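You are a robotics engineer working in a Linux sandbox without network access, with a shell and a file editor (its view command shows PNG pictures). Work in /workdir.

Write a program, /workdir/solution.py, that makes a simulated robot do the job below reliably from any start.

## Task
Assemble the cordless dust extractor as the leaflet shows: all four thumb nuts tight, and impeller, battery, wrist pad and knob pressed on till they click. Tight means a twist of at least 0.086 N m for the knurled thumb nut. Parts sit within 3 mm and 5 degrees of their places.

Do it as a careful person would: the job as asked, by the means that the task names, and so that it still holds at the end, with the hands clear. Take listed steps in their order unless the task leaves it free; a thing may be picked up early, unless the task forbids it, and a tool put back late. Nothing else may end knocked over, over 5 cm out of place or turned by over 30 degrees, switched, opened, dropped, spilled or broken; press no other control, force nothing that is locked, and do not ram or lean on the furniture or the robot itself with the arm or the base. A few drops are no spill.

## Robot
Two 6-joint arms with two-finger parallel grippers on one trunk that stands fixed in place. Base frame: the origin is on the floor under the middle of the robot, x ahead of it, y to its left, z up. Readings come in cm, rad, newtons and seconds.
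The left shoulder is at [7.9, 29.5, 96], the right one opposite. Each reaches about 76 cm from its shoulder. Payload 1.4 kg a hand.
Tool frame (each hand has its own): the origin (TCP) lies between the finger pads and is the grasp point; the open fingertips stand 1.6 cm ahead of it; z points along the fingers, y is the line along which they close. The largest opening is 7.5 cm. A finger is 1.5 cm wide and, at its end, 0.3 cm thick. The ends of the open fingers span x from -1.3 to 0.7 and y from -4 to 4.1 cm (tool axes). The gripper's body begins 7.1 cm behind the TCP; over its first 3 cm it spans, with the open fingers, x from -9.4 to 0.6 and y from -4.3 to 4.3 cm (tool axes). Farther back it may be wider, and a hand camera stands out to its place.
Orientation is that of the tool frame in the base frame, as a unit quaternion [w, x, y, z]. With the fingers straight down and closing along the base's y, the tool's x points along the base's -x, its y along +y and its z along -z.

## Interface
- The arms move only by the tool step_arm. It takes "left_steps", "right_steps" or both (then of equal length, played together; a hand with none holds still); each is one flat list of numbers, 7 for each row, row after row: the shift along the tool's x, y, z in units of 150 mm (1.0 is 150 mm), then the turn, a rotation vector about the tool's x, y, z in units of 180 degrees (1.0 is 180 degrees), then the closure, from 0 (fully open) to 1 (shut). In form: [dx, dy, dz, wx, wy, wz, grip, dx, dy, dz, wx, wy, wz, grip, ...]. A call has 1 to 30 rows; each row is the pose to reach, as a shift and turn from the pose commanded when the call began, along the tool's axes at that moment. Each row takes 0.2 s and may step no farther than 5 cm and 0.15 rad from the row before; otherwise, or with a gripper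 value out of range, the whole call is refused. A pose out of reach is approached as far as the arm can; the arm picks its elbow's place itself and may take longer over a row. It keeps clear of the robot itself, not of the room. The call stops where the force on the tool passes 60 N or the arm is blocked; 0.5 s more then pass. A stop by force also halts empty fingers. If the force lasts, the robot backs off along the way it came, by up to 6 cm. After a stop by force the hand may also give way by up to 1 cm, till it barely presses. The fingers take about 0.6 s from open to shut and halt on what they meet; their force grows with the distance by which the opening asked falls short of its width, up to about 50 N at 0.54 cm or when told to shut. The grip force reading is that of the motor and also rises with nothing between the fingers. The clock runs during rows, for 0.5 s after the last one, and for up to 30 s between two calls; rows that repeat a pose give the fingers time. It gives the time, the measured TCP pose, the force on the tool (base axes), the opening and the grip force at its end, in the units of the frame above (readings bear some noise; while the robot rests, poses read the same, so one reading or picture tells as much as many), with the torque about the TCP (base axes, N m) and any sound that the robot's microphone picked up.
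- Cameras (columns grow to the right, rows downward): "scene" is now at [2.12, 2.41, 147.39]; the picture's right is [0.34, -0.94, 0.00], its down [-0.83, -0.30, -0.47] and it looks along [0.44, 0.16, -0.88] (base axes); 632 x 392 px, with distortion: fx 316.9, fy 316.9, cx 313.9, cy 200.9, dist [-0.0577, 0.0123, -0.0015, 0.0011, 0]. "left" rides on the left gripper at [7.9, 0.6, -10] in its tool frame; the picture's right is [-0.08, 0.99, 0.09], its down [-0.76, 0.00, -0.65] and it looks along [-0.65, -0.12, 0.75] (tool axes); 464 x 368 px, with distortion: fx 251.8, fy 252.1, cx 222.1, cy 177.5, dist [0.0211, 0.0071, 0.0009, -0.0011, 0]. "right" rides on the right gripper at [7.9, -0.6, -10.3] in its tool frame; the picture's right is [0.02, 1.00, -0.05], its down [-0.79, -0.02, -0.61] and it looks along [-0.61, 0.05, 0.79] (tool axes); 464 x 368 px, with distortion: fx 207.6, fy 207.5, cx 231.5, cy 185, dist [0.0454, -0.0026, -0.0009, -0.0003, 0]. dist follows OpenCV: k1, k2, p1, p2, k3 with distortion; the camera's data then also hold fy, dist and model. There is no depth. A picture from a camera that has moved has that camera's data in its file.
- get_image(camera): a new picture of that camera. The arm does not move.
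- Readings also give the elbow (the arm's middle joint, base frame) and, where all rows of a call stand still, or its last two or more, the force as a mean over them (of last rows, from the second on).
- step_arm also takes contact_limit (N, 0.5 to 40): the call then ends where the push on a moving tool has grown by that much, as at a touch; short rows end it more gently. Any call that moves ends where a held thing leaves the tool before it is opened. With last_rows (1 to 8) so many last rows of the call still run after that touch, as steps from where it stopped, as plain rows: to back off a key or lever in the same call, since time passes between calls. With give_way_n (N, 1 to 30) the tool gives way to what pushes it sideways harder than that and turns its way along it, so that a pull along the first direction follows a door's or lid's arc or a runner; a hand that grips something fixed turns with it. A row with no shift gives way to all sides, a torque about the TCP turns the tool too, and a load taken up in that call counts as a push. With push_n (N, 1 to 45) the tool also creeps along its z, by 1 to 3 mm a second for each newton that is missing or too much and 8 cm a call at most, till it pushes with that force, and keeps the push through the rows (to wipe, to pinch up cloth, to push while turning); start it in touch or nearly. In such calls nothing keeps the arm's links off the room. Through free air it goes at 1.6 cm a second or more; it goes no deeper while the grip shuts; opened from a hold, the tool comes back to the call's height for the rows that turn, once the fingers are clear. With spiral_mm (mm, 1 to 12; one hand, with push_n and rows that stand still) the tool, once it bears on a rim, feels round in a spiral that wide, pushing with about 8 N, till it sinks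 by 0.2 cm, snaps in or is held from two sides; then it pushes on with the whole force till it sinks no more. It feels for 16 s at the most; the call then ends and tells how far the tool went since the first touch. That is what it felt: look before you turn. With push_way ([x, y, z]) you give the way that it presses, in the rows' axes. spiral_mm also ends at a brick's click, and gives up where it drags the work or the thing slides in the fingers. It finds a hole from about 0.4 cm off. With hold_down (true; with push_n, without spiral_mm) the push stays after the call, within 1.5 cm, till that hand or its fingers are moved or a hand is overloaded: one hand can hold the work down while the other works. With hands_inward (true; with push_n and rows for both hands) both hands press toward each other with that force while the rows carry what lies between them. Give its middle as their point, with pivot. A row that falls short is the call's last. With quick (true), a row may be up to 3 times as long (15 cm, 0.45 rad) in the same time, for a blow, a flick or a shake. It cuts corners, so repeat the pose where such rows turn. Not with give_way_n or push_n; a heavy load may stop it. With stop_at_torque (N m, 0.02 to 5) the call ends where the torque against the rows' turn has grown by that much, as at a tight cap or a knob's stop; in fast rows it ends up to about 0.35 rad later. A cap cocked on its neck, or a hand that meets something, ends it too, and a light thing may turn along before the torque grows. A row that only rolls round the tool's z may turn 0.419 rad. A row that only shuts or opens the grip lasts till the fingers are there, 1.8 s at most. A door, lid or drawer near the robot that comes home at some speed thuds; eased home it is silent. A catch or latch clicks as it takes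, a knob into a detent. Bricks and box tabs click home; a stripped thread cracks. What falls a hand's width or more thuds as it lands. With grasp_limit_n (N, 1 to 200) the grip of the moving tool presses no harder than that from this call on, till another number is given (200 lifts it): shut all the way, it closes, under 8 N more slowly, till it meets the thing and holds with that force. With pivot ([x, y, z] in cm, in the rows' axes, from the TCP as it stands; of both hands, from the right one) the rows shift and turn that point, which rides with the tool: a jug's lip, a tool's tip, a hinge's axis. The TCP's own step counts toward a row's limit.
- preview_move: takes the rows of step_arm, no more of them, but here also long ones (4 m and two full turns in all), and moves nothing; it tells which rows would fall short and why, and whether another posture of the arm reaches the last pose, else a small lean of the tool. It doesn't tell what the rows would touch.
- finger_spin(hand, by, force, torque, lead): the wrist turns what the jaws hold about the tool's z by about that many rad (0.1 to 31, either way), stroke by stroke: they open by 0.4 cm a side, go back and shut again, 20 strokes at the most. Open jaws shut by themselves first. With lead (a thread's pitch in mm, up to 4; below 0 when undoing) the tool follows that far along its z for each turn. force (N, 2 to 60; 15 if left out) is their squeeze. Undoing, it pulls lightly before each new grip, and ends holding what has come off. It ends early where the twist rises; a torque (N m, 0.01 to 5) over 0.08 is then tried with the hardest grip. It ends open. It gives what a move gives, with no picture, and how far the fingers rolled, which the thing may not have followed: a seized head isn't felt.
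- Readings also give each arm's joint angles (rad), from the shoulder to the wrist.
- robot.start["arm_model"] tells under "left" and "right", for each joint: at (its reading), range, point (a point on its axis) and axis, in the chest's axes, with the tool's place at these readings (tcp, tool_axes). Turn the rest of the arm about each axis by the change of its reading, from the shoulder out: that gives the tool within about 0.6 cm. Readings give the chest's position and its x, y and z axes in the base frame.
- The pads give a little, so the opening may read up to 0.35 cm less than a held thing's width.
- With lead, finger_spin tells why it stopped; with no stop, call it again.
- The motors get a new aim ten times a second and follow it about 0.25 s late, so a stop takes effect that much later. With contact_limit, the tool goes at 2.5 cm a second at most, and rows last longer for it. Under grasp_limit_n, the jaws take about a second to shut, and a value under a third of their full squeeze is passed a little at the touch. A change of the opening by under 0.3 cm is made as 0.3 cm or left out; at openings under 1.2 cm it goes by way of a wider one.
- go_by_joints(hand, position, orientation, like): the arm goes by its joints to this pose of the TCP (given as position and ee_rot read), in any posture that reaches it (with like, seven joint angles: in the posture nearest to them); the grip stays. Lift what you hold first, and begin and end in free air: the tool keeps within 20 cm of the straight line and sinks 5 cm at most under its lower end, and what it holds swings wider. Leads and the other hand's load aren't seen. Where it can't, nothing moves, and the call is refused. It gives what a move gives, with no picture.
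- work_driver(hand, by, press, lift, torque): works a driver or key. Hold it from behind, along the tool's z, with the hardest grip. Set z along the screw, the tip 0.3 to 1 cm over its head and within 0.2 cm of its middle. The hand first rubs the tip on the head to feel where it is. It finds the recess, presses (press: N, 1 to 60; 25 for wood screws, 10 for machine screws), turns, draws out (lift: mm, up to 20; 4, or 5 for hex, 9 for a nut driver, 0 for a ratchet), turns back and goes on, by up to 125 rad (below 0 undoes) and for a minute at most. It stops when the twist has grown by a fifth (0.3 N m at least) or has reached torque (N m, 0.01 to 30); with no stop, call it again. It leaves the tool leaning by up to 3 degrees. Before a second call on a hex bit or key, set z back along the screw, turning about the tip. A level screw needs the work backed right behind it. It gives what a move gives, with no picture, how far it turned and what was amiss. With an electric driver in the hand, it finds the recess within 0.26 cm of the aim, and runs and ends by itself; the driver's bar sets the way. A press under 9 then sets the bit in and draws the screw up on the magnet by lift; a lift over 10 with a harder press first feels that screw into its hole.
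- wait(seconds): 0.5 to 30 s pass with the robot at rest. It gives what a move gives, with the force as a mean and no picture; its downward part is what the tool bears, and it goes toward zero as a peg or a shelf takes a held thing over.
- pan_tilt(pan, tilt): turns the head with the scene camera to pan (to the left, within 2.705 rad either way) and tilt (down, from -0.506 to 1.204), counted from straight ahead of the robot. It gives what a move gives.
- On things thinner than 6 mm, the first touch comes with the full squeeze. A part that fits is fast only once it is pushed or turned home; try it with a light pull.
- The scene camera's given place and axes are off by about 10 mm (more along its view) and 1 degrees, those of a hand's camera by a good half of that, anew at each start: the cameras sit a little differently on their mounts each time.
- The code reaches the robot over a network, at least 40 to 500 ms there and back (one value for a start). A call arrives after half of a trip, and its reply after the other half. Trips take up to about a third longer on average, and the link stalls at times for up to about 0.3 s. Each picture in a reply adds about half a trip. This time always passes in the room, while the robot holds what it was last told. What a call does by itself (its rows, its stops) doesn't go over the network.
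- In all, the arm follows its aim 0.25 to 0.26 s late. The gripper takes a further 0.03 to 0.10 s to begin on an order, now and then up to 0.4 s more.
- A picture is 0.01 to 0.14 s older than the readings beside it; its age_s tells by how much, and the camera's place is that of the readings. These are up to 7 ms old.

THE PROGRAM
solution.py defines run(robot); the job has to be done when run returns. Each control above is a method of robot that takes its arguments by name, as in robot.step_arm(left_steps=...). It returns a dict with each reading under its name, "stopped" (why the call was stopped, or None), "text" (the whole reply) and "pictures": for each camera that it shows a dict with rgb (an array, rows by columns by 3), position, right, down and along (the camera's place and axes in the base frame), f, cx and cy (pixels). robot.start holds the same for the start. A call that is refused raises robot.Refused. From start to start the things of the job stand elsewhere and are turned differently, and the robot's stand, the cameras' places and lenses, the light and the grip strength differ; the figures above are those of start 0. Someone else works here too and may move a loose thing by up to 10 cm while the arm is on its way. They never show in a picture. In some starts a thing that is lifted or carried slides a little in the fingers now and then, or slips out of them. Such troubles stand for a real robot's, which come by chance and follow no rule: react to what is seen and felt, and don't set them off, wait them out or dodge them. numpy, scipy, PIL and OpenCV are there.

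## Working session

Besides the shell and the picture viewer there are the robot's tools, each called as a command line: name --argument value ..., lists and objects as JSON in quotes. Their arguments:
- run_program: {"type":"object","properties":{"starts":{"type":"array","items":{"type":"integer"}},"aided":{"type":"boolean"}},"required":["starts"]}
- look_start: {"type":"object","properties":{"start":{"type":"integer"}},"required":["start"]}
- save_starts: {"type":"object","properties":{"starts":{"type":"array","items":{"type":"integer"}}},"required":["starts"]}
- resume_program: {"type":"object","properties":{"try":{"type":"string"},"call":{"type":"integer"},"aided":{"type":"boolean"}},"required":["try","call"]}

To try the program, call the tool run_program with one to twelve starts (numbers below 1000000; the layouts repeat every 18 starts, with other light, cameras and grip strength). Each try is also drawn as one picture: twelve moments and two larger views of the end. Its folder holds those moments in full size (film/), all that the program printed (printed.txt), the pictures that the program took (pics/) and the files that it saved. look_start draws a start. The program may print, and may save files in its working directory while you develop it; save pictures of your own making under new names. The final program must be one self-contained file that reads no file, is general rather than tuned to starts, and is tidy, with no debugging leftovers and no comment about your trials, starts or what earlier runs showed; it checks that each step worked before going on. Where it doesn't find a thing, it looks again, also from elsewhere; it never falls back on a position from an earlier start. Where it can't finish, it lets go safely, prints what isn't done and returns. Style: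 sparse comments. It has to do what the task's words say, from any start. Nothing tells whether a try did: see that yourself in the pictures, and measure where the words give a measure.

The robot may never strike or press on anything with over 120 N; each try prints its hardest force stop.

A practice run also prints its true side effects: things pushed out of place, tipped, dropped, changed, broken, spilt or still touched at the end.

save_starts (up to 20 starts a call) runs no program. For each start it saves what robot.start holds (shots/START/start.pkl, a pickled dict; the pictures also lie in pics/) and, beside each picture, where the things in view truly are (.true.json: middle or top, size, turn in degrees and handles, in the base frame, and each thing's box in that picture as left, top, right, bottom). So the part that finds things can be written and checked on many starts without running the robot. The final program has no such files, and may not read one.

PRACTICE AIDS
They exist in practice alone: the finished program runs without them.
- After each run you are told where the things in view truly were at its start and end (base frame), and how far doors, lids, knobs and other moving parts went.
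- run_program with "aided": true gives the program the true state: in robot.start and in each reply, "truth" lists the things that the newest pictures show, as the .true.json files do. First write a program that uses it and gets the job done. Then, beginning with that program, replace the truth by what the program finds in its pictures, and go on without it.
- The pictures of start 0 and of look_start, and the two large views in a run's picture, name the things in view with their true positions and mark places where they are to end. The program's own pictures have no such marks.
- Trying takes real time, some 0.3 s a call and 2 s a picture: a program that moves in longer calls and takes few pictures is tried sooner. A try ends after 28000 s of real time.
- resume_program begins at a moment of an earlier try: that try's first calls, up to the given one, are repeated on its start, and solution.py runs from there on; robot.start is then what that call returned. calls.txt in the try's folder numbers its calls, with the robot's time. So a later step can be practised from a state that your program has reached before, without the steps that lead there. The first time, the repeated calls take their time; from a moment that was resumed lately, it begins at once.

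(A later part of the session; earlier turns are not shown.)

```bash
cd /workdir && cat src/c_parts.py src/d_kin.py
```

```text
# ---------------------------------------------------------------- the parts, each with its origin under its middle

FAN, BAY, SHAFT = (0.0, 2.6), (-2.0, -6.2), (4.6, -6.2)
DECK, PLATE, STUD_TOP, SHAFT_TOP = 1.4, 1.9, 5.95, 2.6
HOLES = [(x, y) for x in (-3.575, 3.575) for y in (-3.575, 3.575)]
STUDS = [(FAN[0] + x, FAN[1] + y) for x, y in HOLES]


def chassis_shape():
    plate = [oblong(half, half, z, FAN) for half, z in ((5.45, DECK), (5.45, 1.76), (5.33, PLATE))]
    shape = [block(6.7, 9.2, DECK - 0.01, DECK, "light", corner=0.8, step=0.35),
             block(6.6, 9.1, 0, DECK - 0.1, corner=0.8, step=1), Solid(np.vstack(plate), "dark", step=0.3)]
    for s in (1, -1):
        shape += [block(0.15, 2.2, DECK, 2.5, "dark", (BAY[0] + 3.65 * s, BAY[1])),
                  block(0.5, 0.3, DECK, DECK + 0.02, "brass", (-4.5, BAY[1] + 0.8 * s), marking=True)]
        shape += [block(1.2, 0.15, DECK, 2.5, "dark", (BAY[0] + 2.6 * s, BAY[1] + 2.05 * t)) for t in (1, -1)]
    return shape + [drum(0.2, PLATE, STUD_TOP, at=at, n=6) for at in STUDS] + [drum(0.3, DECK, SHAFT_TOP, at=SHAFT, n=6)]


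@functools.lru_cache(64)
def finger_shape(width):
    cuts = [[(x, y + width / 2, z) for x in xs for y in ys] for z, xs, ys in (
        (1.37, (-0.61, 0.64), (0, 0.276)), (-1.34, (-2.88, 0.65), (0.068, 0.758)), (-5.3, (-6.95, 0.666), (0.483, 2.41)))]
    shape = []
    for s in (1, -1):
        tip, knuckle, root = np.array(cuts) * [1, s, 1]
        shape += [Solid([*tip, *knuckle], "dark", step=0.15),
                  Solid([*knuckle, *root], "dark", keep=lambda x, y, z: (x > 0) & (z > -4.5) | (z > -2), step=0.15)]
    return shape + [block(5.2, 5.5, -10, -5.3, at=(-4.4, 0), step=5)]


def four_sides(half, length, thickness):
    """Half sizes and middles of the four sides of a square."""
    return [((thickness, length)[::s], (half * t, 0)[::s]) for s in (1, -1) for t in (1, -1)]


def frame_shape():
    shape = [block(4, 4, 0, 2.5, "dark", corner=0.48, marking=True, step=0.25), drum(1.57, 0, 0.3),
             spot(3.76, 2.5, "mirror", n=64, step=0.4), spot(3.76, 0.01, "light", n=64, step=0.4),
             turned([(1.18, 0.75), (1.18, 1.56), (1.09, 1.65)], "orange")]
    for k in range(16):
        u = ring(1, 0, n=16)[[k - 1, k], :2]
        wall = np.vstack([u * 3.83, u * np.minimum(3.95 / abs(u).max(1), 5.4)[:, None]])
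        shape.append(Solid([(*xy, z) for xy in wall for z in (0, 2.48)], step=3))
    return shape + [spot(0.24, 2.5, "dark", at) for at in HOLES]


def impeller_shape():
    blade = [(1.6, -0.58, 0.45), (1.6, 0.285, 1.63), *np.linspace((3.6, -0.3, 0.07), (3.6, 0.415, 1.6), 4)]
    blade = [(r * np.cos(a), r * np.sin(a), z + d) for r, a, z in blade for d in (-0.04, 0.04)]
    return [turned([(1.6, 0), (1.6, 1.74), (1.35, 1.94)], "teal"), drum(0.99, 1.94, 3.15, "teal", n=16),
            *(Solid(apply(spin(k * 2 * np.pi / 7), blade), "teal", step=0.25) for k in range(7))]


def nut_shape():
    return [drum(0.48, 0, 0.36, "brass", step=0.1), drum(0.87, 0.36, 1.28, "brass", keep=lambda x, y, z: z < 1.25, step=0.1),
            drum(0.84, 1.27, 1.28, "mirror"), spot(0.21, 1.28, "dark", n=32), spot(0.21, 0.01, "dark", n=24)]


def battery_shape():
    levels = [(3.4 - d, 1.81 - d, 0.49 - d, h) for d, z in ((0.42, 0), (0.12, 0.12), (0, 0.42)) for h in (z, 1.9 - z)]
    return [rounded(levels, "blue"), patch(2.5, 1.31, 1.9, "light")]


def pad_shape():
    cushion = [(4.01, 2.39, 1.2, 2.27), (4.01, 2.39, 1.2, 2.85), (3.92, 2.29, 1.2, 3), (3.66, 2.02, 1.2, 3.3), (2.6, 1.3, 1, 3.5)]
    return [block(4.15, 2.54, 0, 2.27, "light", corner=0.4), rounded(cushion, "pink")]


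def hood_shape():
    return [block(5.8, 5.8, 0, 8.4, "white", corner=0.5, marking=True, step=0.3), patch(5.5, 5.5, 8.4, "dark", corner=0.2, step=0.3),
            *(block(*half, 0, 8.38, at=at, step=1) for half, at in four_sides(5.66, 5.58, 0.12)),
            *(block(*half, 6.76, 7.23, "pink", at, marking=True, step=0.5) for half, at in four_sides(5.8, 5.2, 0.005))]


def filter_shape():
    return [block(5.4, 5.4, 0, 0.9, "sky", corner=0.35, step=0.3), block(0.4, 2, 0.9, 2.1, "sky", marking=True),
            block(0.35, 1.9, 0.9, 2.05, step=1), *(patch(2.3, 5, 0.9, "paper", (x, 0), step=0.35) for x in (2.7, -2.7))]


def grille_shape():
    def off_spokes(x, y, z):
        return np.minimum(abs(x), abs(y)) > 0.45
    rings = ((5, "dark"), (4.63, "light"), (4.31, "dark"), (3.18, "light"), (2.86, "dark"))
    return [block(5.8, 5.8, 0.74, 0.75, "mirror", corner=0.5, step=0.3), drum(1.16, 0.75, 2.03),
            *(patch(half, half, 0.75, paint, keep=off_spokes, step=0.7) for half, paint in rings)]


@dataclasses.dataclass(frozen=True)
class Hold:
    """The fingers come down with slack to spare, their tips at (x, y) and facing yaw, and close across width.
    One that stays lift above the usual height is a makeshift, only good for moving a thing out of a corner."""
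    width: float
    x: float = 0.0
    y: float = 0.0
    yaw: float = 0.0
    slack: float = 1.4
    cost: float = 0.0
    lift: float = 0.0
    lean: float = 0.0

    @property
    def opening(self):
        return self.width + self.slack

    @property
    def letting_go(self):
        return self.width + min(self.slack, 0.8)

    def pose(self, floor, pitch):
        height = floor + self.lift + abs(np.sin(self.lean)) * self.opening / 2
        return pose(rot_z(self.yaw) @ rot([self.lean, 0, 0]), (self.x, self.y, height)) @ grip_pose(np.zeros(3), 0, pitch)


@dataclasses.dataclass(eq=False)
class Kind:
    """size: half length, half width, height, corner radius. fold: how many ways round it fits.
    floor: how high the fingertips hold it. give: how much narrower it may read in the grip."""
    name: str
    shape: list
    size: tuple
    holds: tuple = ()
    fold: int = 24
    floor: float = 0.0
    squeeze: float = 30.0
    give: float = 0.35
    boxes: tuple = ()
    count: int = 1

    @property
    def small(self):
        return self.size[0] < 2

    @property
    def headroom(self):
        return self.size[2] - self.floor + 1.5

    def turns(self):
        return np.array([spin(2 * np.pi * k / self.fold) for k in range(self.fold)])


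def round_holds(width):
    makeshifts = (Hold(width, x, slack=0.7, cost=2, lift=0.35, lean=lean) for x, lean in ((0, 0), (-0.4, 0), (-0.3, 0.2), (-0.3, -0.2)))
    return Hold(width), Hold(width, slack=0.7, cost=1), Hold(width, -0.4, slack=0.8, cost=2), *makeshifts


def hub_holds(width):
    return tuple(Hold(width, yaw=k * 15 * DEG) for k in range(6))


CHASSIS = Kind("chassis", chassis_shape(), (6.7, 9.2, 6, 0.8), fold=1, boxes=(
    ((0, 0), (6.7, 9.2, DECK, 0.8)), (FAN, (5.45, 5.45, PLATE, 0)), (SHAFT, (0.4, 0.4, SHAFT_TOP, 0.4)),
    *(((BAY[0] + x, BAY[1]), (0.15, 2.2, 2.5, 0)) for x in (-3.65, 3.65)), *((at, (0.2, 0.2, STUD_TOP, 0.2)) for at in STUDS)))
STUD = Kind("stud", [], (0.2, 0.2, STUD_TOP, 0.2), (Hold(0.4, slack=2),), floor=3.8, squeeze=25)
DAMPER = Kind("damper", [turned([(0.6, 0.03), (0.7, 0.13), (0.7, 0.9), (0.6, 1)], "orange"), spot(0.23, 0.97, "dark", n=32)],
              (0.7, 0.7, 1, 0.7), round_holds(1.4), squeeze=13, give=0.8, count=4)
NUT = Kind("thumb nut", nut_shape(), (0.88, 0.88, 1.3, 0.88), round_holds(1.75), squeeze=20, count=4)
KNOB = Kind("knob", [turned([(1.09, 0), (1.08, 1.36), (0.96, 1.48)], "dark"), spot(0.76, 1.48, "light", n=32)],
            (1.1, 1.1, 1.5, 1.1), round_holds(2.15))
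FRAME = Kind("fan frame", frame_shape(), (4, 4, 2.5, 0.5), hub_holds(2.36), 4, floor=0.45, squeeze=40)
IMPELLER = Kind("impeller", impeller_shape(), (3.6, 3.6, 3.2, 3.6), (Hold(2.0),), floor=2.1, squeeze=45,
                boxes=(((0, 0), (3.6, 3.6, 1.7, 3.6)), ((0, 0), (1.3, 1.3, 3.2, 1.3))))
BATTERY = Kind("battery", battery_shape(), (3.45, 1.85, 1.9, 0.5),
               (Hold(3.7), Hold(3.7, slack=0.7, cost=1), Hold(6.85, yaw=np.pi / 2, slack=0.65, cost=2)), 2, floor=0.6)
PAD = Kind("wrist pad", pad_shape(), (4.15, 2.55, 3.5, 0.4), (Hold(5.1), Hold(5.1, slack=0.7, cost=1)), 2, floor=0.9)
HOOD = Kind("hood", hood_shape(), (5.8, 5.8, 8.4, 0.5),
            tuple(Hold(0.3, x, y) for x in (0, -2.5) for y in (5.65, -5.65)), 4, floor=6.7, squeeze=45,
            boxes=tuple((at, (*half, 8.4, 0)) for half, at in four_sides(5.65, 5.8, 0.15)))
FILTER = Kind("filter", filter_shape(), (5.4, 5.4, 2.2, 0.3), (Hold(0.8, yaw=np.pi / 2), Hold(4.0, slack=1, cost=2)), 2, floor=1.1,
              boxes=(((0, 0), (5.4, 5.4, 0.9, 0.3)), ((0, 0), (0.4, 2, 2.2, 0))))
GRILLE = Kind("grille", grille_shape(), (5.8, 5.8, 2.1, 0.5), hub_holds(2.3), 4, floor=0.9,
              boxes=(((0, 0), (5.8, 5.8, 0.75, 0.5)), ((0, 0), (1.2, 1.2, 2.1, 1.2))))
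PEGS = [(-3.3, -17.5), *((-9.8, 12.8 + 4.57 * k) for k in range(4)), *((-9.4, -12.65 - 5.03 * k) for k in range(4))]
BOARD = Kind("board", [patch(14.36, 38.88, 0.9, "blue", step=0.5)], (14.5, 39, 0.9, 0), fold=2, boxes=(
    ((0, 0), (14.5, 39, 0.9, 0)), ((-1.3, 17), (1.3, 1.3, 1.3, 1.3)), *((at, (0.25, 0.25, 1.7, 0.25)) for at in PEGS)))


@dataclasses.dataclass(eq=False)
class Thing:
    """T is where it lies, as seen from eye. Held by hold, it has the pose grip in the tool; fitted, seat on the chassis."""
    kind: Kind
    T: np.ndarray
    eye: np.ndarray = None
    hold: Hold = None
    grip: np.ndarray = None
    seat: np.ndarray = None
    tries: int = 0
    turned: float = 0.0
    drag: float = 0.15

    @property
    def body(self):
        return self.kind.shape, self.T

    @property
    def middle(self):
        return apply(self.T, [0, 0, self.kind.size[2] / 2])

    def fills(self, width):
        return max(self.hold.width - self.kind.give, 0.08) < width < self.hold.width + 0.3


# ---------------------------------------------------------------- kinematics

JOINT_LOW = np.array([-2.583, -1.536, 0.36, -1.536, 0.035, -2.059])
JOINT_HIGH = np.array([3.019, 2.059, 3.054, 1.536, 3.107, 2.059])
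JOINT_SQUARE = np.array([0, 0, 1, 1, 1, 0]) * np.pi / 2
LINKS = np.array([[2, 0, 0], [0, 0, 26.4], [24.5, 0, 6], [0, 0, -7.4], [0, 0, 0], [-4.4, 0, -16.63]])
FINGERS_DOWN = np.diag([-1.0, 1.0, -1.0])


def shoulder(side):
    return np.array([6.0, 30.0 * side, 96.0])


def heading(side, point):
    return np.arctan2(*(point - shoulder(side))[1::-1])


def chain(side, q):
    """The tool's pose, and a point on and the direction of each joint's axis. side is 1 for the left arm."""
    own_axes = np.array([[0, 0, -side], [0, 1, 0], [0, 1, 0], [0, 1, 0], [side, 0, 0], [0, 0, side]], float)
    R, p, points, axes = np.eye(3), shoulder(side), [], []
    for axis, angle, link in zip(own_axes, q - JOINT_SQUARE, LINKS):
        points.append(p)
        axes.append(R @ axis)
        R = R @ rot(axis * angle)
        p = p + R @ link
    return pose(R @ FINGERS_DOWN, p), np.array(points), np.array(axes)


def forward(side, q):
    return chain(side, q)[0]


def jacobian(side, q, point=None):
    T, points, axes = chain(side, q)
    return np.c_[np.cross(axes, (T[:3, 3] if point is None else point) - points), axes].T


def inverse(side, T, margin=0.0):
    """Joint angles for a tool pose, or None where a joint would come within margin of its end."""
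    M = T[:3, :3] @ FINGERS_DOWN
    wrist = T[:3, 3] - M @ LINKS[5] - shoulder(side)
    swing = np.arctan2(wrist[1], wrist[0])
    M = rot_z(-swing) @ M
    pitch, sway, roll = np.arctan2(M[0, 2], M[2, 2]), -np.arcsin(np.clip(M[1, 2], -1, 1)), np.arctan2(M[1, 0], M[1, 1])
    out = np.hypot(*wrist[:2]) - LINKS[0, 0] - LINKS[3, 2] * np.sin(pitch)
    up = wrist[2] - LINKS[3, 2] * np.cos(pitch)
    upper, fore = norm(LINKS[1]), norm(LINKS[2])
    bend = (out * out + up * up - upper ** 2 - fore ** 2) / (2 * upper * fore)
    if abs(bend) > 1:
        return None
    bend = np.arccos(bend)
    lift = np.arctan2(out, up) - np.arctan2(fore * np.sin(bend), upper + fore * np.cos(bend))
    elbow = bend + np.arctan2(LINKS[2, 2], LINKS[2, 0])
    q = np.array([-side * swing, lift, elbow, pitch - lift - elbow + np.pi, side * sway + np.pi / 2, side * roll])
    return q if (q > JOINT_LOW + margin).all() and (q < JOINT_HIGH - margin).all() else None


def read_joints(hand, side, reply):
    """The joint angles of a reply, made finer by its tool pose."""
    q = np.delete(np.asarray(reply[hand + "_joint angles"], float), 2)
    told = pose(from_quaternion(reply[hand + "_ee_rot"]), reply[hand + "_position"])
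    weight = np.repeat([1 / 0.012, 1 / 0.0007], 3)
    A = np.vstack([jacobian(side, q) * weight[:, None], np.eye(6) / 0.00033])
    return q + np.linalg.lstsq(A, np.r_[gap(told, forward(side, q)) * weight, np.zeros(6)], rcond=None)[0]


class Calibration:
    """How an arm truly stands for its readings: its mount, joint zeros, sag, and the camera's mount."""

    USUAL = np.r_[0, 0, 0, 0, -0.01, 0, np.zeros(6), 0, 0.0012, 0.0005, 0.008, 0.015, 0.005, np.zeros(6)]
    SPREAD = np.r_[1.3, 1.3, 1.3, 0.007, 0.009, 0.015, 0.015, 0.02, 0.015, 0.04, 0.035, 0.04,
                   1e-4, 0.001, 0.001, 0.004, 0.01, 0.005, [0.6] * 3, [0.008] * 3]
    UNSTEADY = np.array([1.5, 0.9, 0.8, 1.5, 1.8, 1.8]) * 1e-3

    def __init__(self, side, mount):
        self.side, self.told_mount = side, mount
        self.x, self.cov = self.USUAL.copy(), np.diag(self.SPREAD ** 2)
        self.sightings, self.finger_fits = [], []

    @property
    def mount(self):
        return nudge(self.told_mount, self.x[18:])

    def weight(self, q):
        """The torque of the arm's own weight about each joint (N m)."""
        T, points, axes = chain(self.side, q)
        middles = np.vstack([(points[1:5] + points[2:]) / 2, apply(T, [-4, 0, -11])])
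        masses = np.triu(np.tile([1.47, 0.98, 0.47, 0.4, 0.7], (6, 1)), -1)
        lever = masses @ middles - masses.sum(1)[:, None] * points
        return 0.0981 * (lever[:, 0] * axes[:, 1] - lever[:, 1] * axes[:, 0])

    def tool(self, q):
        base = nudge(shift(*shoulder(self.side)), self.x[:6]) @ shift(*-shoulder(self.side))
        return base @ forward(self.side, q + self.x[6:12] + self.x[12:18] * self.weight(q))

    def joints(self, T, margin=0.0, rounds=2):
        """The readings at which the tool truly has the pose T, or None."""
        base = nudge(shift(*shoulder(self.side)), self.x[:6]) @ shift(*-shoulder(self.side))
        true = inverse(self.side, inv(base) @ T, -0.11)
        if true is None:
            return None
        q = true - self.x[6:12]
        for _ in range(rounds):
            q = true - self.x[6:12] - self.x[12:18] * self.weight(q)
        return q if (q > JOINT_LOW + margin).all() and (q < JOINT_HIGH - margin).all() else None

    def effect(self, q, point):
        """How a thing that the camera sees at point seems to move with each parameter."""
        def about(origin):
            return np.block([[np.eye(3), np.cross(point - origin, np.eye(3))], [np.zeros((3, 3)), np.eye(3)]])
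        T, J = self.tool(q), jacobian(self.side, q, point)
        camera = about((T @ self.mount)[:3, 3]) @ np.kron(np.eye(2), T[:3, :3])
        return np.hstack([about(shoulder(self.side)), J, J * self.weight(q), camera])

    def wobble(self, q, point):
        J = jacobian(self.side, q, point) * self.UNSTEADY
        return J @ J.T + np.diag([0.02 ** 2] * 3 + [0.001 ** 2] * 3)

    def doubt(self, q, point):
        """Covariance of where a thing at point is seen from these readings."""
        A = self.effect(q, point)
        return A @ self.cov @ A.T + self.wobble(q, point)

    def add(self, q, view, fit, known):
        """Notes that a thing whose pose is known was seen as fit."""
        cov = np.linalg.inv(fit.info / 4 + spread(3, 3, 20, 20)) + self.wobble(q, known[:3, 3])
        self.sightings.append((q, inv(view.T) @ fit.T, np.linalg.inv(cov), known))

    def solve(self, rounds=3):
        for step in range(rounds):
            H = np.diag(self.SPREAD ** -2.0)
            g = H @ (self.USUAL - self.x)
            for q, seen, info, known in self.sightings:
                T = self.tool(q) @ self.mount @ seen
                A, miss = self.effect(q, T[:3, 3]), gap(known, T)
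                trust = 1 / (1 + miss @ info @ miss / 30) if step else 1
                H += trust * A.T @ info @ A
                g += trust * A.T @ info @ miss
            for seen, info in self.finger_fits:
                T, A = self.mount @ seen, np.eye(6)
                A[:3, 3:] = np.cross(T[:3, 3] - self.mount[:3, 3], np.eye(3))
                H[18:, 18:] += A.T @ info @ A
                g[18:] += A.T @ info @ gap(np.eye(4), T)
            self.cov = np.linalg.inv(H)
            self.x = self.x + self.cov @ g
```

```bash
cd /workdir && cat src/e_arm.py src/f_room.py
```

```text
# ---------------------------------------------------------------- one arm

class Trouble(Exception):
    """A step did not go as planned."""


class Arm:
    """Drives an arm by its joints, allowing for their friction and play. q is where the links stand."""

    PLAY = np.array([2.6, 1.0, 0.3, 0.8, 1.8, 2.0]) * 1e-3
    DRAG = np.array([8, 30, 15, 17, 18, 20]) * 1e-3
    STIFFNESS = np.array([80, 80, 80, 10, 10, 10.0])

    def __init__(self, robot, hand, sounds):
        self.robot, self.hand, self.side = robot, hand, 1 if hand == "left" else -1
        self.motor = read_joints(hand, self.side, robot.start)
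        self.q, self.aim = self.motor.copy(), self.motor.copy()
        self.trail = np.outer([0, 1, -1], self.DRAG)
        self.stick = self.trail.copy()
        self.width = self.opening = robot.start[hand + "_grip_width"]
        camera = View(robot.start["pictures"].get(hand) or robot.get_image(camera=hand)["pictures"][hand]).given
        self.cal = Calibration(self.side, inv(forward(self.side, self.q)) @ camera)
        self.held, self.sounds, self.adrift, self.twist = None, sounds, False, 0.0

    @property
    def tool(self):
        return self.cal.tool(self.q)

    def read(self, reply):
        self.reply = reply  #dev
        self.motor = read_joints(self.hand, self.side, reply)
        self.q = np.clip(self.q, self.motor - self.PLAY, self.motor + self.PLAY)
        self.width = reply[self.hand + "_grip_width"]
        self.twist = reply[self.hand + "_wrist_torque"][2]
        self.sounds.append(str(reply.get("heard", "")))
        why = reply["stopped"] or next((key for key in reply if "out of reach" in key), None)
        dev_reply(self, reply)  #dev
        if why:
            self.aim, self.adrift = self.motor.copy(), True
            raise Trouble(why)

    def resync(self):
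        """After a stop, gives the robot an outright pose again for later rows to count from."""
        T = forward(self.side, self.motor)
        with contextlib.suppress(self.robot.Refused):
            reply = self.robot.go_by_joints(hand=self.hand, position=T[:3, 3].tolist(), orientation=to_quaternion(T[:3, :3]),
                                            like=np.insert(self.motor, 2, 0).tolist())
            self.aim, self.adrift = self.motor.copy(), False
            self.read(reply)

    def play(self, aims, opening=None, **options):
        """Sends the motors through these aims."""
        self.opening = self.opening if opening is None else opening
        rows, last = [], self.aim
        for aim in aims:
            step = gap(forward(self.side, aim), forward(self.side, last))
            parts = int(max(norm(step[:3]) / 4.5, norm(step[3:]) / 0.14)) + 1
            rows += [last + (aim - last) * (k + 1) / parts for k in range(parts)]
            last = aim
        for first in range(0, len(rows), 30):
            origin, steps = inv(forward(self.side, self.aim)), []
            for self.aim in rows[first:first + 30]:
                T = origin @ forward(self.side, self.aim)
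                steps += [*T[:3, 3] / 15, *rotvec(T[:3, :3]) / np.pi, np.clip(1 - self.opening / 7.5, 0, 1)]
            self.read(self.robot.step_arm(**{self.hand + "_steps": [float(x) for x in steps]}, **options))

    def ease(self, aim):
        """Nears an aim ever more slowly, so that the motors do not overshoot it."""
        self.play([aim + (self.aim - aim) * left for left in (0.5, 0.25, 0.11, 0.04, 0)])

    def relax(self):
        """Lets a push die away."""
        self.play(np.linspace(self.aim, self.motor, 3 + int(abs(self.aim - self.motor).max() / 0.015))[1:])

    def follow(self, path, opening=None, extra=0.0):
        """Leads the links along a path of joint angles, each motor aiming ahead by its friction."""
        aims, way, turn, last = [], np.zeros(6, int), self.q.copy(), self.q.copy()
        for q in path:
            now = np.where(abs(q - last) > 0.0006, np.sign(q - last), way).astype(int)
            turn = np.where(now != way, last, turn)
            way, last = now, np.where((q - last) * now > 0, q, last)
            aims.append(q + way * self.PLAY + self.trail[way, range(6)])
        before = self.motor
        self.play(np.array(aims) + extra, opening)
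        ran = (abs(last - turn) > 0.02) & (abs(self.motor - before) > 0.008)
        if not np.any(extra):
            self.q = np.where(ran, self.motor - way * self.PLAY, self.q)
            lag = way * np.clip(way * (self.aim - self.motor), 0.4 * self.DRAG, 1.8 * self.DRAG)
            self.trail[way, range(6)] += 0.5 * ran * (lag - self.trail[way, range(6)])

    def sweep(self, q0, q1, pace=4.0):
        """Rows of an even joint move in steps of up to pace cm, easing off at the end."""
        poses = [forward(self.side, q0 + (q1 - q0) * k / 6) for k in range(7)]
        steps = np.array([gap(a, b) for a, b in zip(poses[1:], poses)])
        n = int(6 * max(norm(steps[:, :3], axis=1).max(), norm(steps[:, 3:], axis=1).max() * 31) / pace) + 1
        return [q0 + (q1 - q0) * k / n for k in (*range(1, n), n - 0.4, n - 0.1, n)]

    def line(self, T, pace=2.0):
        """Rows of a straight move of the tool, as far as it can go."""
        start, path = self.tool, []
        step = gap(T, start)
        n = int(max(norm(step[:3]), 31 * norm(step[3:])) / pace) + 1
        for k in (*range(1, n), n - 0.4, n - 0.1, n):
            q = self.cal.joints(nudge(start, step * k / n), 0.02)
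            if q is None:
                break
            path.append(q)
        return path or [self.q]

    def glide(self, T, opening=None, pace=2.0):
        self.follow(self.line(T, pace), opening)

    def rise(self, height, opening=None, pace=2.0):
        self.glide(shift(z=height) @ self.tool, opening, pace)

    def grip(self, opening, squeeze=200):
        self.play([self.motor] * (3 if opening else 7), opening, grasp_limit_n=float(squeeze))

    def jacobian(self, point):
        return jacobian(self.side, self.q, apply(forward(self.side, self.q), point))

    def landing(self, goal, point):
        """For a tool point that is to land as at goal by a dip of the shoulder alone:
        the miss as things stand, and the joint steps that mend it."""
        tool = self.tool
        here = apply(tool, point)
        error = np.r_[apply(goal, point) - here, gap(goal, tool)[3:]]
        J = self.jacobian(point)
        weight = np.array([100, 100, 100, 50, 50, 150])
        steps = np.linalg.lstsq(np.vstack([J * weight[:, None], np.diag([100, 0, 1e5, 20, 20, 20])]),
                                np.r_[error * weight, np.zeros(6)], rcond=None)[0]
        return error - J[:, 1] * error[2] / J[2, 1], steps

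    def height(self, goal, point):
        return (apply(self.tool, point) - apply(goal, point))[2]

    def raised(self, q, height):
        """Joint angles q with the shoulder alone lifting the tool by height."""
        return q + np.eye(6)[1] * height / jacobian(self.side, q)[2, 1]

    def undip(self, height):
        self.follow(self.sweep(self.q, self.raised(self.q, height), 1.0))

    def trim(self, goal, point, tolerance):
        """Mends the landing with the joints that move in fine steps."""
        for attempt in range(6):
            miss, steps = self.landing(goal, point)
            say("   trim", showgap(miss), steps * 1e3)  #dev
            way = (np.sign(steps) * (abs(steps) > [0.0012, 9, 9, tolerance / 30, tolerance / 25, 0.007])).astype(int)
            near = norm(miss[:2]) < tolerance * (1 + 0.15 * attempt) and abs(miss[5]) < 0.009
            if near or not way.any() or self.height(goal, point) < 0.2:
                return
            wanted = np.where(way, self.q + steps + way * self.PLAY, self.motor)
            self.ease(wanted + self.stick[way, range(6)])
            lead = way * (self.stick[way, range(6)] + 0.6 * (wanted - self.motor))
            self.stick[way, range(6)] = way * np.clip(lead, 0.4 * self.DRAG, 1.8 * self.DRAG)

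    def bearing(self, force, point):
        """How far ahead the motors must aim for a tool point to bear with this force."""
        return self.jacobian(point)[:3].T @ force / 100 / self.STIFFNESS

    def dip(self, goal, point, force=0.0):
        """Lowers the shoulder alone till the tool point is at its goal, and bears on it."""
        step = self.bearing(-force * UP, point)[1] - self.height(goal, point) / self.jacobian(point)[2, 1]
        aims = np.tile(self.motor, (5, 1))
        aims[:, 1] = self.q[1] + self.PLAY[1] + self.trail[1, 1] + step * np.array([0.25, 0.5, 0.75, 1, 1])
        self.play(aims)

    def lower(self, T, point):
        self.follow(self.line(T, 0.4), extra=self.bearing(-2 * UP, point))

    def look(self):
        reply = self.robot.get_image(camera=self.hand)
        view = View(reply["pictures"][self.hand])
        view.q, view.width = self.q.copy(), self.width
        self.place(view)  #dev
        dev_view(self, view, reply)  #dev
        return self.place(view)

    def place(self, view):
        view.tool = self.cal.tool(view.q)
        view.T = view.tool @ self.cal.mount
        view.fingers = (finger_shape(round(view.width, 2)), view.tool)
        return view

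    def learn_fingers(self, view):
        """Notes where the camera sees its own fingers."""
        camera, view.T = view.T, self.cal.mount
        shape, prior = view.fingers[0], spread(0.8, 0.8, 1, 1)
        if self.cal.finger_fits:
            fit = Fit(view, shape, np.eye(4), prior)
        else:
            fit = search(view, shape, [shift(z=z) for z in (-0.7, 0, 0.7)], prior, radius=30, reaches=(10, 7, 4, 3, 2))
        if fit and fit.share > 0.5:
            cov = np.linalg.inv(fit.info / 10 + prior) + np.linalg.inv(spread(0.03, 0.03, 0.3, 0.3))
            self.cal.finger_fits.append((inv(view.T) @ fit.T, np.linalg.inv(cov)))
        view.T = camera
        return fit


# ---------------------------------------------------------------- the room: what is where, and ways through it

SHELF = (15.6, 58, 7.5, 0)
TIPS = np.array([0, 0, 1.4])
PITCHES = np.arange(-35, 41, 5) * DEG


def grip_pose(point, yaw, pitch):
    """The tool pose with the fingertips down at point, the fingers pointing outward by pitch."""
    depth = max(0.6 * np.sin(pitch), -0.4 * np.sin(pitch)) + 0.45 * np.cos(pitch)
    return pose(rot_z(yaw) @ rot([0, -pitch, 0]) @ FINGERS_DOWN, point + depth * UP) @ shift(z=-1.15)


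def lattice(*ranges):
    return np.array(list(itertools.product(*(np.linspace(*r) for r in ranges))))


@functools.lru_cache(64)
def finger_points(opening):
    rows = [(x, s * (opening / 2 + np.interp(z, (-5.3, -1.3, 1.6), (2.4, 0.76, 0.3)) * out), z)
            for z in np.linspace(1.6, -5.3, 10) for x in np.linspace(0.64, z - 1.9, round(4.5 - z))
            for s in (1, -1) for out in (0, 1)]
    return np.array(rows)


# Balls (x, y, z, radius) that fill the gripper's body and its camera.
HAND = np.vstack([lattice((-8.4, -0.2, 5), (-3.2, 3.2, 4), (-6.6, -9.5, 2), (1.5, 1.5, 1)),
                  [(8.5, 0, -10.8, 2.8), (4, 0, -12.5, 2.5), (-4.4, 0, -13, 4), (-4.4, 0, -17, 4.5)]])


def packed(boxes):
    """Boxes, given as pairs of a pose and a size as in Kind, made ready for box_distances."""
    return np.array([inv(T) for T, _ in boxes]), np.array([size for _, size in boxes], float)


def box_distances(boxes, points):
    frames, sizes = boxes
    x, y, z = (frames[:, :3, :3] @ points.T + frames[:, :3, 3:]).transpose(1, 0, 2)
    hx, hy, height, corner = sizes.T[..., None]
    x, y, up = abs(x) - (hx - corner), abs(y) - (hy - corner), abs(z - height / 2) - height / 2
    return outside(outside(x, y) - corner, up)


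def outside(a, b):
    """The distance from a square corner, given those from its two sides."""
    return np.where((a > 0) & (b > 0), np.sqrt(a * a + b * b), np.maximum(a, b))


class Room:
    def __init__(self, robot):
        self.robot, self.sounds = robot, []
        self.arms = [Arm(robot, hand, self.sounds) for hand in ("left", "right")]
        self.things, self.board, self.chassis, self.active = [], None, None, None
        self.last_seen = {}

    @property
    def level(self):
        return self.board.T[2, 3] + BOARD.size[2]

    @property
    def clicked(self):
        heard = "".join(self.sounds)
        return max(heard.rfind("snap"), heard.rfind("click")) > heard.rfind("pop")

    def boxes(self, *skip):
        """The table, the board and what lies on them."""
        boxes = [(shift(z=self.board.T[2, 3] - 20), (200, 200, 20, 0))]
        for thing in (self.board, *self.things):
            if thing not in skip and thing.grip is None:
                boxes += [(thing.T @ shift(*at), size) for at, size in thing.kind.boxes or [((0, 0), thing.kind.size)]]
        return boxes

    def obstacles(self, arm, *skip):
        leaflet = self.board.T @ shift(x=17.5) @ pose(rot([0, 33 * DEG, 0])) @ shift(x=10), (10, 24, 32, 0)
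        shelf = shift(*arm.cal.x[:3] + 78.5 * UP), SHELF
        other_hand = self.rest(-arm.side) @ shift(z=-30), (11, 7, 32, 0)
        return packed([*self.boxes(*skip), leaflet, shelf, other_hand])

    @staticmethod
    def clearance(arm, q, opening, boxes, landing=False):
        """Room left round the arm and its load. When landing, what lies lower than the fingertips is no matter to them."""
        T, joints = arm.cal.tool(q), chain(arm.side, q)[1]
        balls = np.vstack([apply(T, HAND[:, :3]), np.linspace(joints[2], joints[3], 6)])
        room = (box_distances(boxes, balls) - np.r_[HAND[:, 3], [5] * 6]).min()
        points = apply(T, finger_points(round(opening, 1)))
        near = box_distances(boxes, T[None, :3, 3])[:, 0] < 20
        if landing:
            near &= boxes[0][:, 2] @ np.r_[points[points[:, 2].argmin()], 1] + 0.25 < boxes[1][:, 2]
        elif arm.held:
            hx, hy, height, _ = arm.held.kind.size
            n = int(hx) + 2
            points = np.vstack([points, apply(T @ arm.held.grip, lattice((-hx, hx, n), (-hy, hy, n), (0, height, 2)))])
        return box_distances((boxes[0][near], boxes[1][near]), points).min(initial=room)

    def strain(self, arm, T, opening, boxes, rise, care=1.0, limit=np.inf):
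        """How awkward it is to land the tool at T from rise above it; inf where it cannot be done or passes limit."""
        q = arm.cal.joints(T, 0.08 * care)
        if q is None:
            return np.inf
        strain = 0.1 / min(0.4, *(q - JOINT_LOW), *(JOINT_HIGH - q)) + 0.25 / (q[2] - 0.3) ** 2 + 0.15 * q[5] ** 2
        strain += (20 / norm((T[:3, 3] - shoulder(arm.side))[:2])) ** 2
        high = arm.cal.joints(shift(z=rise) @ T, 0.055 * care) if strain + 1 / 1.2 < limit else None
        if high is None:
            return np.inf
        room = self.clearance(arm, q, opening, boxes, True)
        if room > 0:
            room = min(room, self.clearance(arm, high, opening, boxes, True))
        return strain + 1 / min(room, 1.2) if room > 0.12 * care ** 2 else np.inf

    def lifted(self, arm, q, height):
        """Joint angles near q with the tool at least this high over the board."""
        T = arm.cal.tool(q)
        out = unit((T[:3, 3] - shoulder(arm.side)) * [1, 1, 0])
        for away, pitch in ((0, 0), (0, 0.15), (-3, 0.1), (3, 0.3), (0, 0.45), (6, 0.6), (9, 0.8)):
            step = np.r_[away * out + max(0, self.level + height - T[2, 3]) * UP, pitch * np.cross(out, UP)]
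            raised = arm.cal.joints(nudge(T, step), 0.05)
            if raised is not None:
                return raised
        return q

    def travel(self, arm, T, opening=None):
        """Moves the tool to T through free air."""
        if arm is not self.active:
            self.park()
            self.active = arm
        if arm.adrift:
            arm.resync()
        goal, boxes = arm.cal.joints(T, 0.02), self.obstacles(arm)
        if goal is None:
            raise Trouble("the place is out of reach")
        wide = arm.width if opening is None else max(arm.width, opening)
        ends = [(arm.cal.tool(q), self.clearance(arm, q, wide, boxes)) for q in (arm.q, goal)]

        def shortage(corners):
            worst = 0.0
            for q in (q for a, b in zip(corners, corners[1:]) for q in arm.sweep(a, b, 2.0)[:-2]):
                at = arm.cal.tool(q)[:3, 3]
                wanted = min(3, *(room - 0.3 + 0.2 * norm(at - end[:3, 3]) for end, room in ends))
                worst = max(worst, wanted - self.clearance(arm, q, wide, boxes))
            return worst

        hub = arm.cal.joints(grip_pose(np.array([33, 18 * arm.side, self.level + 19]), -0.4 * arm.side, 0.3))
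        routes = [[self.lifted(arm, arm.q, h), *via, self.lifted(arm, goal, h)]
                  for h, via in ((0, ()), (9, ()), (13, ()), (17, ()), (22, ()), (15, [hub]), (22, [hub]))]
        best = np.inf, None
        for route in routes:
            corners = [arm.q, *route, goal]
            best = min(best, (shortage(corners), corners), key=lambda option: option[0])
            if best[0] == 0:
                break
        short, corners = best
        say("travel", arm.hand, show(T), "short", short, "ends", ends[0][1], ends[1][1])  #dev
        if short > 2:
            raise Trouble("there is no free way")
        legs = [arm.sweep(a, b) for a, b in zip(corners, corners[1:]) if abs(a - b).max() > 0.002]
        arm.follow([q for leg in legs for q in leg] or [goal], opening)

    @staticmethod
    def rest(side):
        return grip_pose(np.array([26, 48 * side, 96]), 0.6 * side, 0.1)

    def park(self):
        if self.active:
            self.travel(self.active, self.rest(self.active.side))
            self.active = None
```

```bash
cd /workdir && cat src/g_eyes.py
```

```text
# ---------------------------------------------------------------- finding things

TABLE_HEIGHT = 74.5
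SHARP_RANGE = 36
SHELF_BODY = [block(15, 58, 79, 85.4, step=50)], np.eye(4)
TIPPED = lattice((33 * DEG, 90 * DEG, 2), (0, 345 * DEG, 24))
SPECKS = (((1, 0, -1), (DAMPER, NUT)), ((0.25, 0.25, 0), (NUT,)), ((-0.17, -0.17, -0.17), (KNOB,)))


def flat(T):
    return pose(rot_z(yaw_of(T)), T[:3, 3])


def slide_to(T, z, eye):
    """T moved along the line of sight to the height z."""
    ray = T[:3, 3] - eye
    return shift(*ray * (z - T[2, 3]) / ray[2]) @ T


def find_board(view):
    """The best fit of the board to the bluish patches of a picture."""
    grid = lattice((5, 105, 201), (-75, 75, 301), (TABLE_HEIGHT, TABLE_HEIGHT, 1)).reshape(201, 301, 3)
    colour = cv2.blur(view.sample(view.project(grid)), (3, 3))
    blue = (colour[..., 2] - colour[..., 0]) / (colour.sum(2) + 60)
    guesses = []
    for share in (88, 90, 92):
        mask = cv2.morphologyEx(np.uint8(blue > np.percentile(blue, share)), cv2.MORPH_OPEN, np.ones((3, 3)))
        _, labels, stats, _ = cv2.connectedComponentsWithStats(mask)
        middle, (a, b), angle = cv2.minAreaRect(np.float32(grid[labels == 1 + stats[1:, 4].argmax()][:, :2]))
        yaw = wrap((angle + 90 * (a > b)) * DEG, np.pi)
        guesses += [pose(rot_z(yaw + k * 1.5 * DEG), (*middle, TABLE_HEIGHT + z)) for k in range(-2, 3) for z in (-2, 0, 2)]
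    return search(view, BOARD.shape, guesses, spread(2, 1, 0.5, 3), radius=40, tries=5)


def tipped(kind, tilt, yaw):
    """The pose of a small part that rests at the origin with its top tipped toward yaw."""
    radius, half = kind.size[0], kind.size[2] / 2
    height = max(half * abs(np.cos(tilt)) + 0.55 * radius * np.sin(tilt), radius * np.sin(tilt))
    return shift(z=height) @ spin(yaw) @ pose(rot([0, tilt, 0])) @ shift(z=-half)


def foot_of(kind, T):
    """The point on the ground under a small part."""
    middle = [0, 0, kind.size[2] / 2]
    return apply(T, middle) - apply(tipped(kind, tilt_of(T), 0), middle)


def resting(kind, T, eye, board, margin):
    """The poses in which a large part seen at T can rest: on the board, on the table, or across the board's edge."""
    table, step, poses = board[2, 3], BOARD.size[2], []
    for z in (step, 0, step / 2):
        here = slide_to(flat(T), table + z, eye)
        local = apply(inv(board), here[:3, 3])[:2]
        beyond = abs(local) - BOARD.size[:2]
        side = beyond.argmax()
        out, beyond = board[:3, side] * np.sign(local[side]), beyond[side]
        half = abs(out @ here[:3, :2]) @ np.subtract(kind.size[:2], kind.size[3]) + kind.size[3]
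        if z == step and beyond < margin or z == 0 and beyond > half - margin:
            poses.append(here)
        elif z == step / 2 and -margin < beyond < half + margin:
            tilt = step / (beyond + half)
            poses.append(nudge(slide_to(here, table + half * tilt, eye), np.r_[0, 0, 0, tilt * np.cross(UP, out)]))
    return poses


def perches(point, eye, boxes, margin):
    """Where the line of sight through a point meets the top of a box with room for a small part, the likeliest first."""
    frames, sizes = boxes
    broad = np.flatnonzero(sizes[:, :2].min(1) > 1.5)
    up, ray = frames[broad, 2], point - eye
    points = eye + np.outer((sizes[broad, 2] - up[:, :3] @ eye - up[:, 3]) / (up[:, :3] @ ray), ray)
    doubt = np.maximum(box_distances(boxes, points)[broad].diagonal(), 0.5 - box_distances(boxes, points + 0.6 * UP).min(0))
    return sorted(points[doubt < doubt.min() + margin], key=lambda p: -p[2]) if doubt.min() < 0.29 else []


def perched(kind, T, eye, boxes, margin):
    """The poses in which a small part seen at T can rest."""
    foot = foot_of(kind, T)
    return [shift(*point - foot) @ T for point in perches(foot, eye, boxes, margin)]


def specks(view, board, mix, dark):
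    """Points where something of a small part's size stands out in a mix of R, G and B."""
    grid = apply(board, lattice((-25, 17, 169), (-55, 55, 441), (1.2, 1.2, 1))).reshape(169, 441, 3)
    pixels = view.project(grid)
    level = cv2.GaussianBlur(np.log(np.maximum(view.sample(pixels), 0) + 15) @ np.float32(mix), (0, 0), 0.8)
    for operation, size in ((cv2.MORPH_CLOSE, 7 if dark else 5), (cv2.MORPH_TOPHAT, 15), (cv2.MORPH_OPEN, 5 if sum(mix) else 3)):
        level = cv2.morphologyEx(level, operation, cv2.getStructuringElement(cv2.MORPH_ELLIPSE, (size, size)))
    level = cv2.GaussianBlur(level, (0, 0), 1.5)
    peaks = (level == cv2.dilate(level, np.ones((7, 7)))) & (level > 0.15) & view.inside(pixels, 10)
    return zip(level[peaks], grid[peaks])


class Eyes(Room):
    def in_the_way(self, view, near, *skip):
        return [view.fingers, SHELF_BODY] + [t.body for t in self.things if t not in skip and norm(t.T[:3, 3] - near) < 20]

    def loose(self, kind):
        return [thing for thing in self.things if thing.kind is kind and thing.seat is None]

    def missing(self, kind):
        return sum(thing.kind is kind for thing in self.things) < kind.count

    def vacant(self, point, anywhere=False):
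        """Whether a part that is not yet known could lie at this point; with anywhere, also on top of a large one."""
        x, y, _ = apply(inv(self.board.T), point)
        taken = [(pose(rot_z(yaw_of(t.T)), t.middle - 15 * UP), (*t.kind.size[:2], 30, t.kind.size[3]))
                 for t in self.things if t.kind.small or not anywhere]
        return -24 < x < 16.5 and abs(y) < 55 and not (taken and box_distances(packed(taken), point[None]).min() < 0.5)

    def find_large(self, view, kind, places):
        """The best fit of a large part within some 7 cm of any of the places, or None."""
        period = 2 * np.pi / (7 if kind is IMPELLER else kind.fold)
        eye, found, fits, tried = view.T[:3, 3], [], [], []
        for place, yaw in itertools.product(places, np.linspace(0, period, round(period / 0.2), endpoint=False)):
            if view.inside(view.project(place), -30):
                scale = view.focal[0] / norm(place - eye)
                found += match(view, kind.shape, pose(rot_z(yaw), place), [view.fingers], 7.5 * scale, 1.2 if scale < 6 else 2, 2)
        for _, T in sorted(found, key=lambda m: -m[0]):
            at = slide_to(T, self.level, eye)[:3, 3]
            if len(tried) < 10 and sum(norm(at - p) < 3 for p in tried) < 3 and self.vacant(at) and view.inside(view.project(at)):
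                tried.append(at)
                fits += [Fit(view, kind.shape, rest, spread(1, 0.1, 0.5, 6), self.in_the_way(view, at), (5, 3, 2, 2))
                         for rest in resting(kind, T, eye, self.board.T, 0.8)]
        fit = max(fits, key=merit, default=None)
        say("  large", view.n, kind.name, fit and (round(fit.share, 2), int(fit.count), show(fit.T))); dev_fit(view, kind, fit)  #dev
        return fit if fit and fit.share > 0.6 and fit.count > 30 else None

    def shows(self, view, point):
        eye = view.T[:3, 3]
        reach = first_hit(eye, unit(point + ring(0.6, 0, n=4) - eye), self.in_the_way(view, point))[0]
        return view.inside(view.project(point), 12) and reach.min() > norm(point - eye) - 1.5

    def leads(self, view, kinds, anywhere=False):
        """Points of a view that may be unknown small parts, the plainest first, each with the kinds it may be."""
        boxes = packed(self.boxes())
        found = [(strength, point, [kind for kind in kinds if kind in suits])
                 for mix, suits in SPECKS if set(kinds) & set(suits)
                 for strength, point in specks(view, self.board.T, mix, KNOB in suits)]
        for _, point, may_be in sorted(found, key=lambda lead: -lead[0]):
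            for foot in perches(point - 0.6 * UP, view.T[:3, 3] - 0.6 * UP, boxes, 0.1)[:1] or [point - 0.6 * UP]:
                if self.vacant(foot, anywhere) and self.shows(view, foot + 0.6 * UP):
                    yield foot + 0.6 * UP, may_be

    @staticmethod
    def vote(kind, point, views, attitude, boxes):
        """How well a small part in an attitude (tilt, yaw) explains the views near a point: score, outline share, thing."""
        T, scores, fits = shift(*point - 0.6 * UP) @ tipped(kind, *attitude), [], []
        for view in views:
            radius = 1.2 * view.focal[0] / ((point - view.T[:3, 3]) @ view.T[:3, 2])
            for score, at in match(view, kind.shape, T, [view.fingers], radius, 1.0, 1):
                for rest in perched(kind, at, view.T[:3, 3], boxes, 0.1)[:1]:
                    scores.append(score)
                    fits.append(Fit(view, kind.shape, rest, spread(1, 0.03, 0.3, 3), [view.fingers], (2, 2)))
        if 2 * len(fits) < max(len(views), 1):
            return 0, 0, None
        share, best = np.mean([fit.share for fit in fits]), max(fits, key=merit)
        T = min(perched(kind, best.T, best.eye, boxes, 0.2), default=best.T,
                key=lambda at: sum(off_line(at[:3, 3], fit.eye, fit.T[:3, 3]) for fit in fits if fit is not best))
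        return np.mean(scores) * share ** 2 * (0.87 if attitude[0] else 1), share, Thing(kind, T, best.eye)

    def identify(self, kinds, point, views):
        """The best vote for a small part at a point, by the nearest views."""
        boxes = packed(self.boxes())
        near = sorted((v for v in views if self.shows(v, point) and norm(point - v.T[:3, 3]) < SHARP_RANGE),
                      key=lambda v: norm(point - v.T[:3, 3]))[:3]
        votes = [self.vote(kind, point, near, (tilt, 0), boxes) for kind in kinds for tilt in (0, np.pi)[:1 + (kind is not DAMPER)]]
        if 0.3 < max(vote[1] for vote in votes) < 0.88:
            votes += [self.vote(kind, point, near, at, boxes) for kind in kinds for at in TIPPED[24 * (kind is not NUT):]]
        return max(votes, key=lambda vote: vote[0])

    def find_small(self, views, kinds, anywhere=False):
        """Adds the small parts of these kinds that the views show and that are not yet known."""
        votes, tried = [], []
        for view in views[::-1]:
            for point, may_be in self.leads(view, kinds, anywhere):
                may_be = [kind for kind in may_be if not any(kind is was and norm(point - at) < 1.2 for at, was in tried)]
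                if may_be and norm(point - view.T[:3, 3]) < SHARP_RANGE:
                    tried += [(point, kind) for kind in may_be]
                    votes.append(self.identify(may_be, point, views))
        for score, share, thing in sorted((vote for vote in votes if vote[1] > 0.7), key=lambda vote: -vote[0]):
            say("  small", thing.kind.name, score, share, show(thing.T), self.vacant(thing.middle, anywhere)); DEV.setdefault("cand", []).append((score, share, thing.T, thing.kind, self.vacant(thing.middle, anywhere)))  #dev
            if score > (0.17 if self.missing(thing.kind) else 0.4) and self.vacant(thing.middle, anywhere):
                self.things.append(thing)

    def find(self, views, kind, anywhere=False):
        if kind.small:
            self.find_small(views, [kind], anywhere)
            return
        places = apply(self.board.T, lattice((-15, 11, 3), (-40, 40, 7), (BOARD.size[2], BOARD.size[2], 1)))
        fit = max(filter(None, (self.find_large(view, kind, places) for view in views)), key=merit, default=None)
        if fit:
            self.things.append(Thing(kind, fit.T, fit.eye))

    def seek(self, kind, last_seen=None):
        """Looks about for a missing part: where it was last seen, from the head, and all over the table."""
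        def pictures():
            if last_seen is not None and kind.small:
                yield self.glance(last_seen)
            view = self.overview()
            yield [view]
            points = [point for point, _ in itertools.islice(self.leads(view, [kind]), 5)]
            yield from map(self.glance, points if kind.small or last_seen is None else [last_seen])
            if not self.loose(kind):
                points = apply(self.board.T, lattice((-16, 10, 3), (-40, 40, 5), (1.5, 1.5, 1)))
                yield from map(self.glance, sorted(points, key=lambda p: -p[1] if last_seen is None else norm(p - last_seen)))

        say("SEEK", kind.name, last_seen); DEV["tag"] = "seek " + kind.name  #dev
        for views in pictures():
            self.find(views, kind, last_seen is not None)
            if not self.missing(kind):
                return

    def overview(self, pan=0.0):
        """A picture from the head, its camera set right by the board."""
        self.park()
        self.robot.pan_tilt(pan=pan, tilt=1.1)
        reply = self.robot.get_image(camera="scene")
        view = View(reply["pictures"]["scene"])
        fit = find_board(view)
        if not fit or fit.share < 0.45:
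            raise Trouble("the board is not in sight")
        if self.board is None:
            upright = nudge(view.T, np.r_[0, 0, 0, np.cross(fit.T[:3, 2], UP)]) @ inv(view.T)
            self.board = Thing(BOARD, flat(upright @ fit.T))
        view.T = self.board.T @ inv(fit.T) @ view.T
        dev_view(None, view, reply)  #dev
        return view

    def look(self, arm):
        view = arm.look()
        if arm.held:
            arm.held.T = view.tool @ arm.held.grip
        return view

    def peer(self, arm, point, distance, slants, opening=None):
        """A picture of a point from the first slant (yaw, pitch, lean in degrees) that can be had, or None."""
        boxes = self.obstacles(arm)
        for yaw, pitch, lean in np.array(slants) * DEG:
            T = pose(rot_z(heading(arm.side, point) + yaw) @ rot([0, -pitch, 0]) @ rot([lean, 0, 0]) @ FINGERS_DOWN)
            T = shift(*point - apply(T @ arm.cal.mount, [0, -0.15 * distance, distance])) @ T
            T = shift(z=max(0, self.level + 12 - T[2, 3])) @ T
            q, sight = arm.cal.joints(T, 0.06), np.linspace(point, (T @ arm.cal.mount)[:3, 3], 10)[3:]
            if q is not None and self.clearance(arm, q, 7.5, boxes) > 2 and box_distances(boxes, sight).min() > 0.5:
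                with contextlib.suppress(Trouble):
                    self.travel(arm, T, opening)
                    return self.look(arm)
        return None

    def glance(self, point):
        """Pictures of a point from two sides, by the handier arm."""
        tilts = sorted(itertools.product((10, -10, 30, -30, 50, 70), (0, 20, -20, 40, -40)), key=norm)
        for arm in sorted(self.arms, key=lambda arm: norm(point - shoulder(arm.side)) - 15 * (arm is self.active)):
            looks = (self.peer(arm, point, 22, [(yaw, *tilt) for tilt in tilts], 1.6) for yaw in (-45, 45, 0))
            views = list(itertools.islice(filter(None, looks), 2))
            if views:
                return views
        return []

    def learn_chassis(self, arm, view):
        known, rough = self.chassis.T, len(arm.cal.sightings) < 3
        guesses = [known @ shift(z=z) @ spin(a * DEG) for z, a in lattice((-3, 3, 5), (-5, 5, 3))] if rough else [known]
        arm.place(view)
        fit = search(view, CHASSIS.shape, guesses, spread(2, 2, 4, 5), [view.fingers], 65 if rough else 25, 5, (9, 6, 4, 3, 2))
        say("cal", view.n, fit and (round(float(fit.share), 2), int(fit.count), showgap(gap(fit.T, known)))); dev_fit(view, CHASSIS, fit)  #dev
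        if not fit or fit.share < 0.7:
            return False
        arm.cal.add(view.q, view, fit, known)
        arm.cal.solve()
        return True

    def calibrate(self, arm):
        """Looks at the chassis from several sides to learn how the arm and its camera truly stand."""
        views, missed = [], []
        DEV["tag"] = "cal"  #dev
        for yaw, pitch, lean, opening in ((0, 0, 0, 7.5), (-35, 10, 0, 3), (-80, 15, 20, 2), (0, 25, 0, 1.6),
                                          (80, 15, -20, 2.5), (35, 10, 0, 3.5), (0, -15, 0, 5)):
            slants = [(yaw, pitch, lean), (yaw * 0.8, pitch + 10, lean * 1.3), (yaw * 0.7, pitch + 20, lean * 1.3), (yaw, pitch - 15, 0)]
            view = self.peer(arm, apply(self.chassis.T, [0, 0, DECK]), 25, slants, opening)
            if view:
                views.append(view)
                arm.learn_fingers(view)
                arm.cal.solve()
                if not self.learn_chassis(arm, view):
                    missed.append(view)
        for view in missed:
            self.learn_chassis(arm, view)
        say(arm.cal.x[:3], arm.cal.x[3:18] * 1e3, arm.cal.x[18:21], arm.cal.x[21:] * 1e3)  #dev
        if len(arm.cal.sightings) < 3:
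            raise Trouble(f"the {arm.hand} hand cannot see the chassis")
        return [arm.place(view) for view in views]
```

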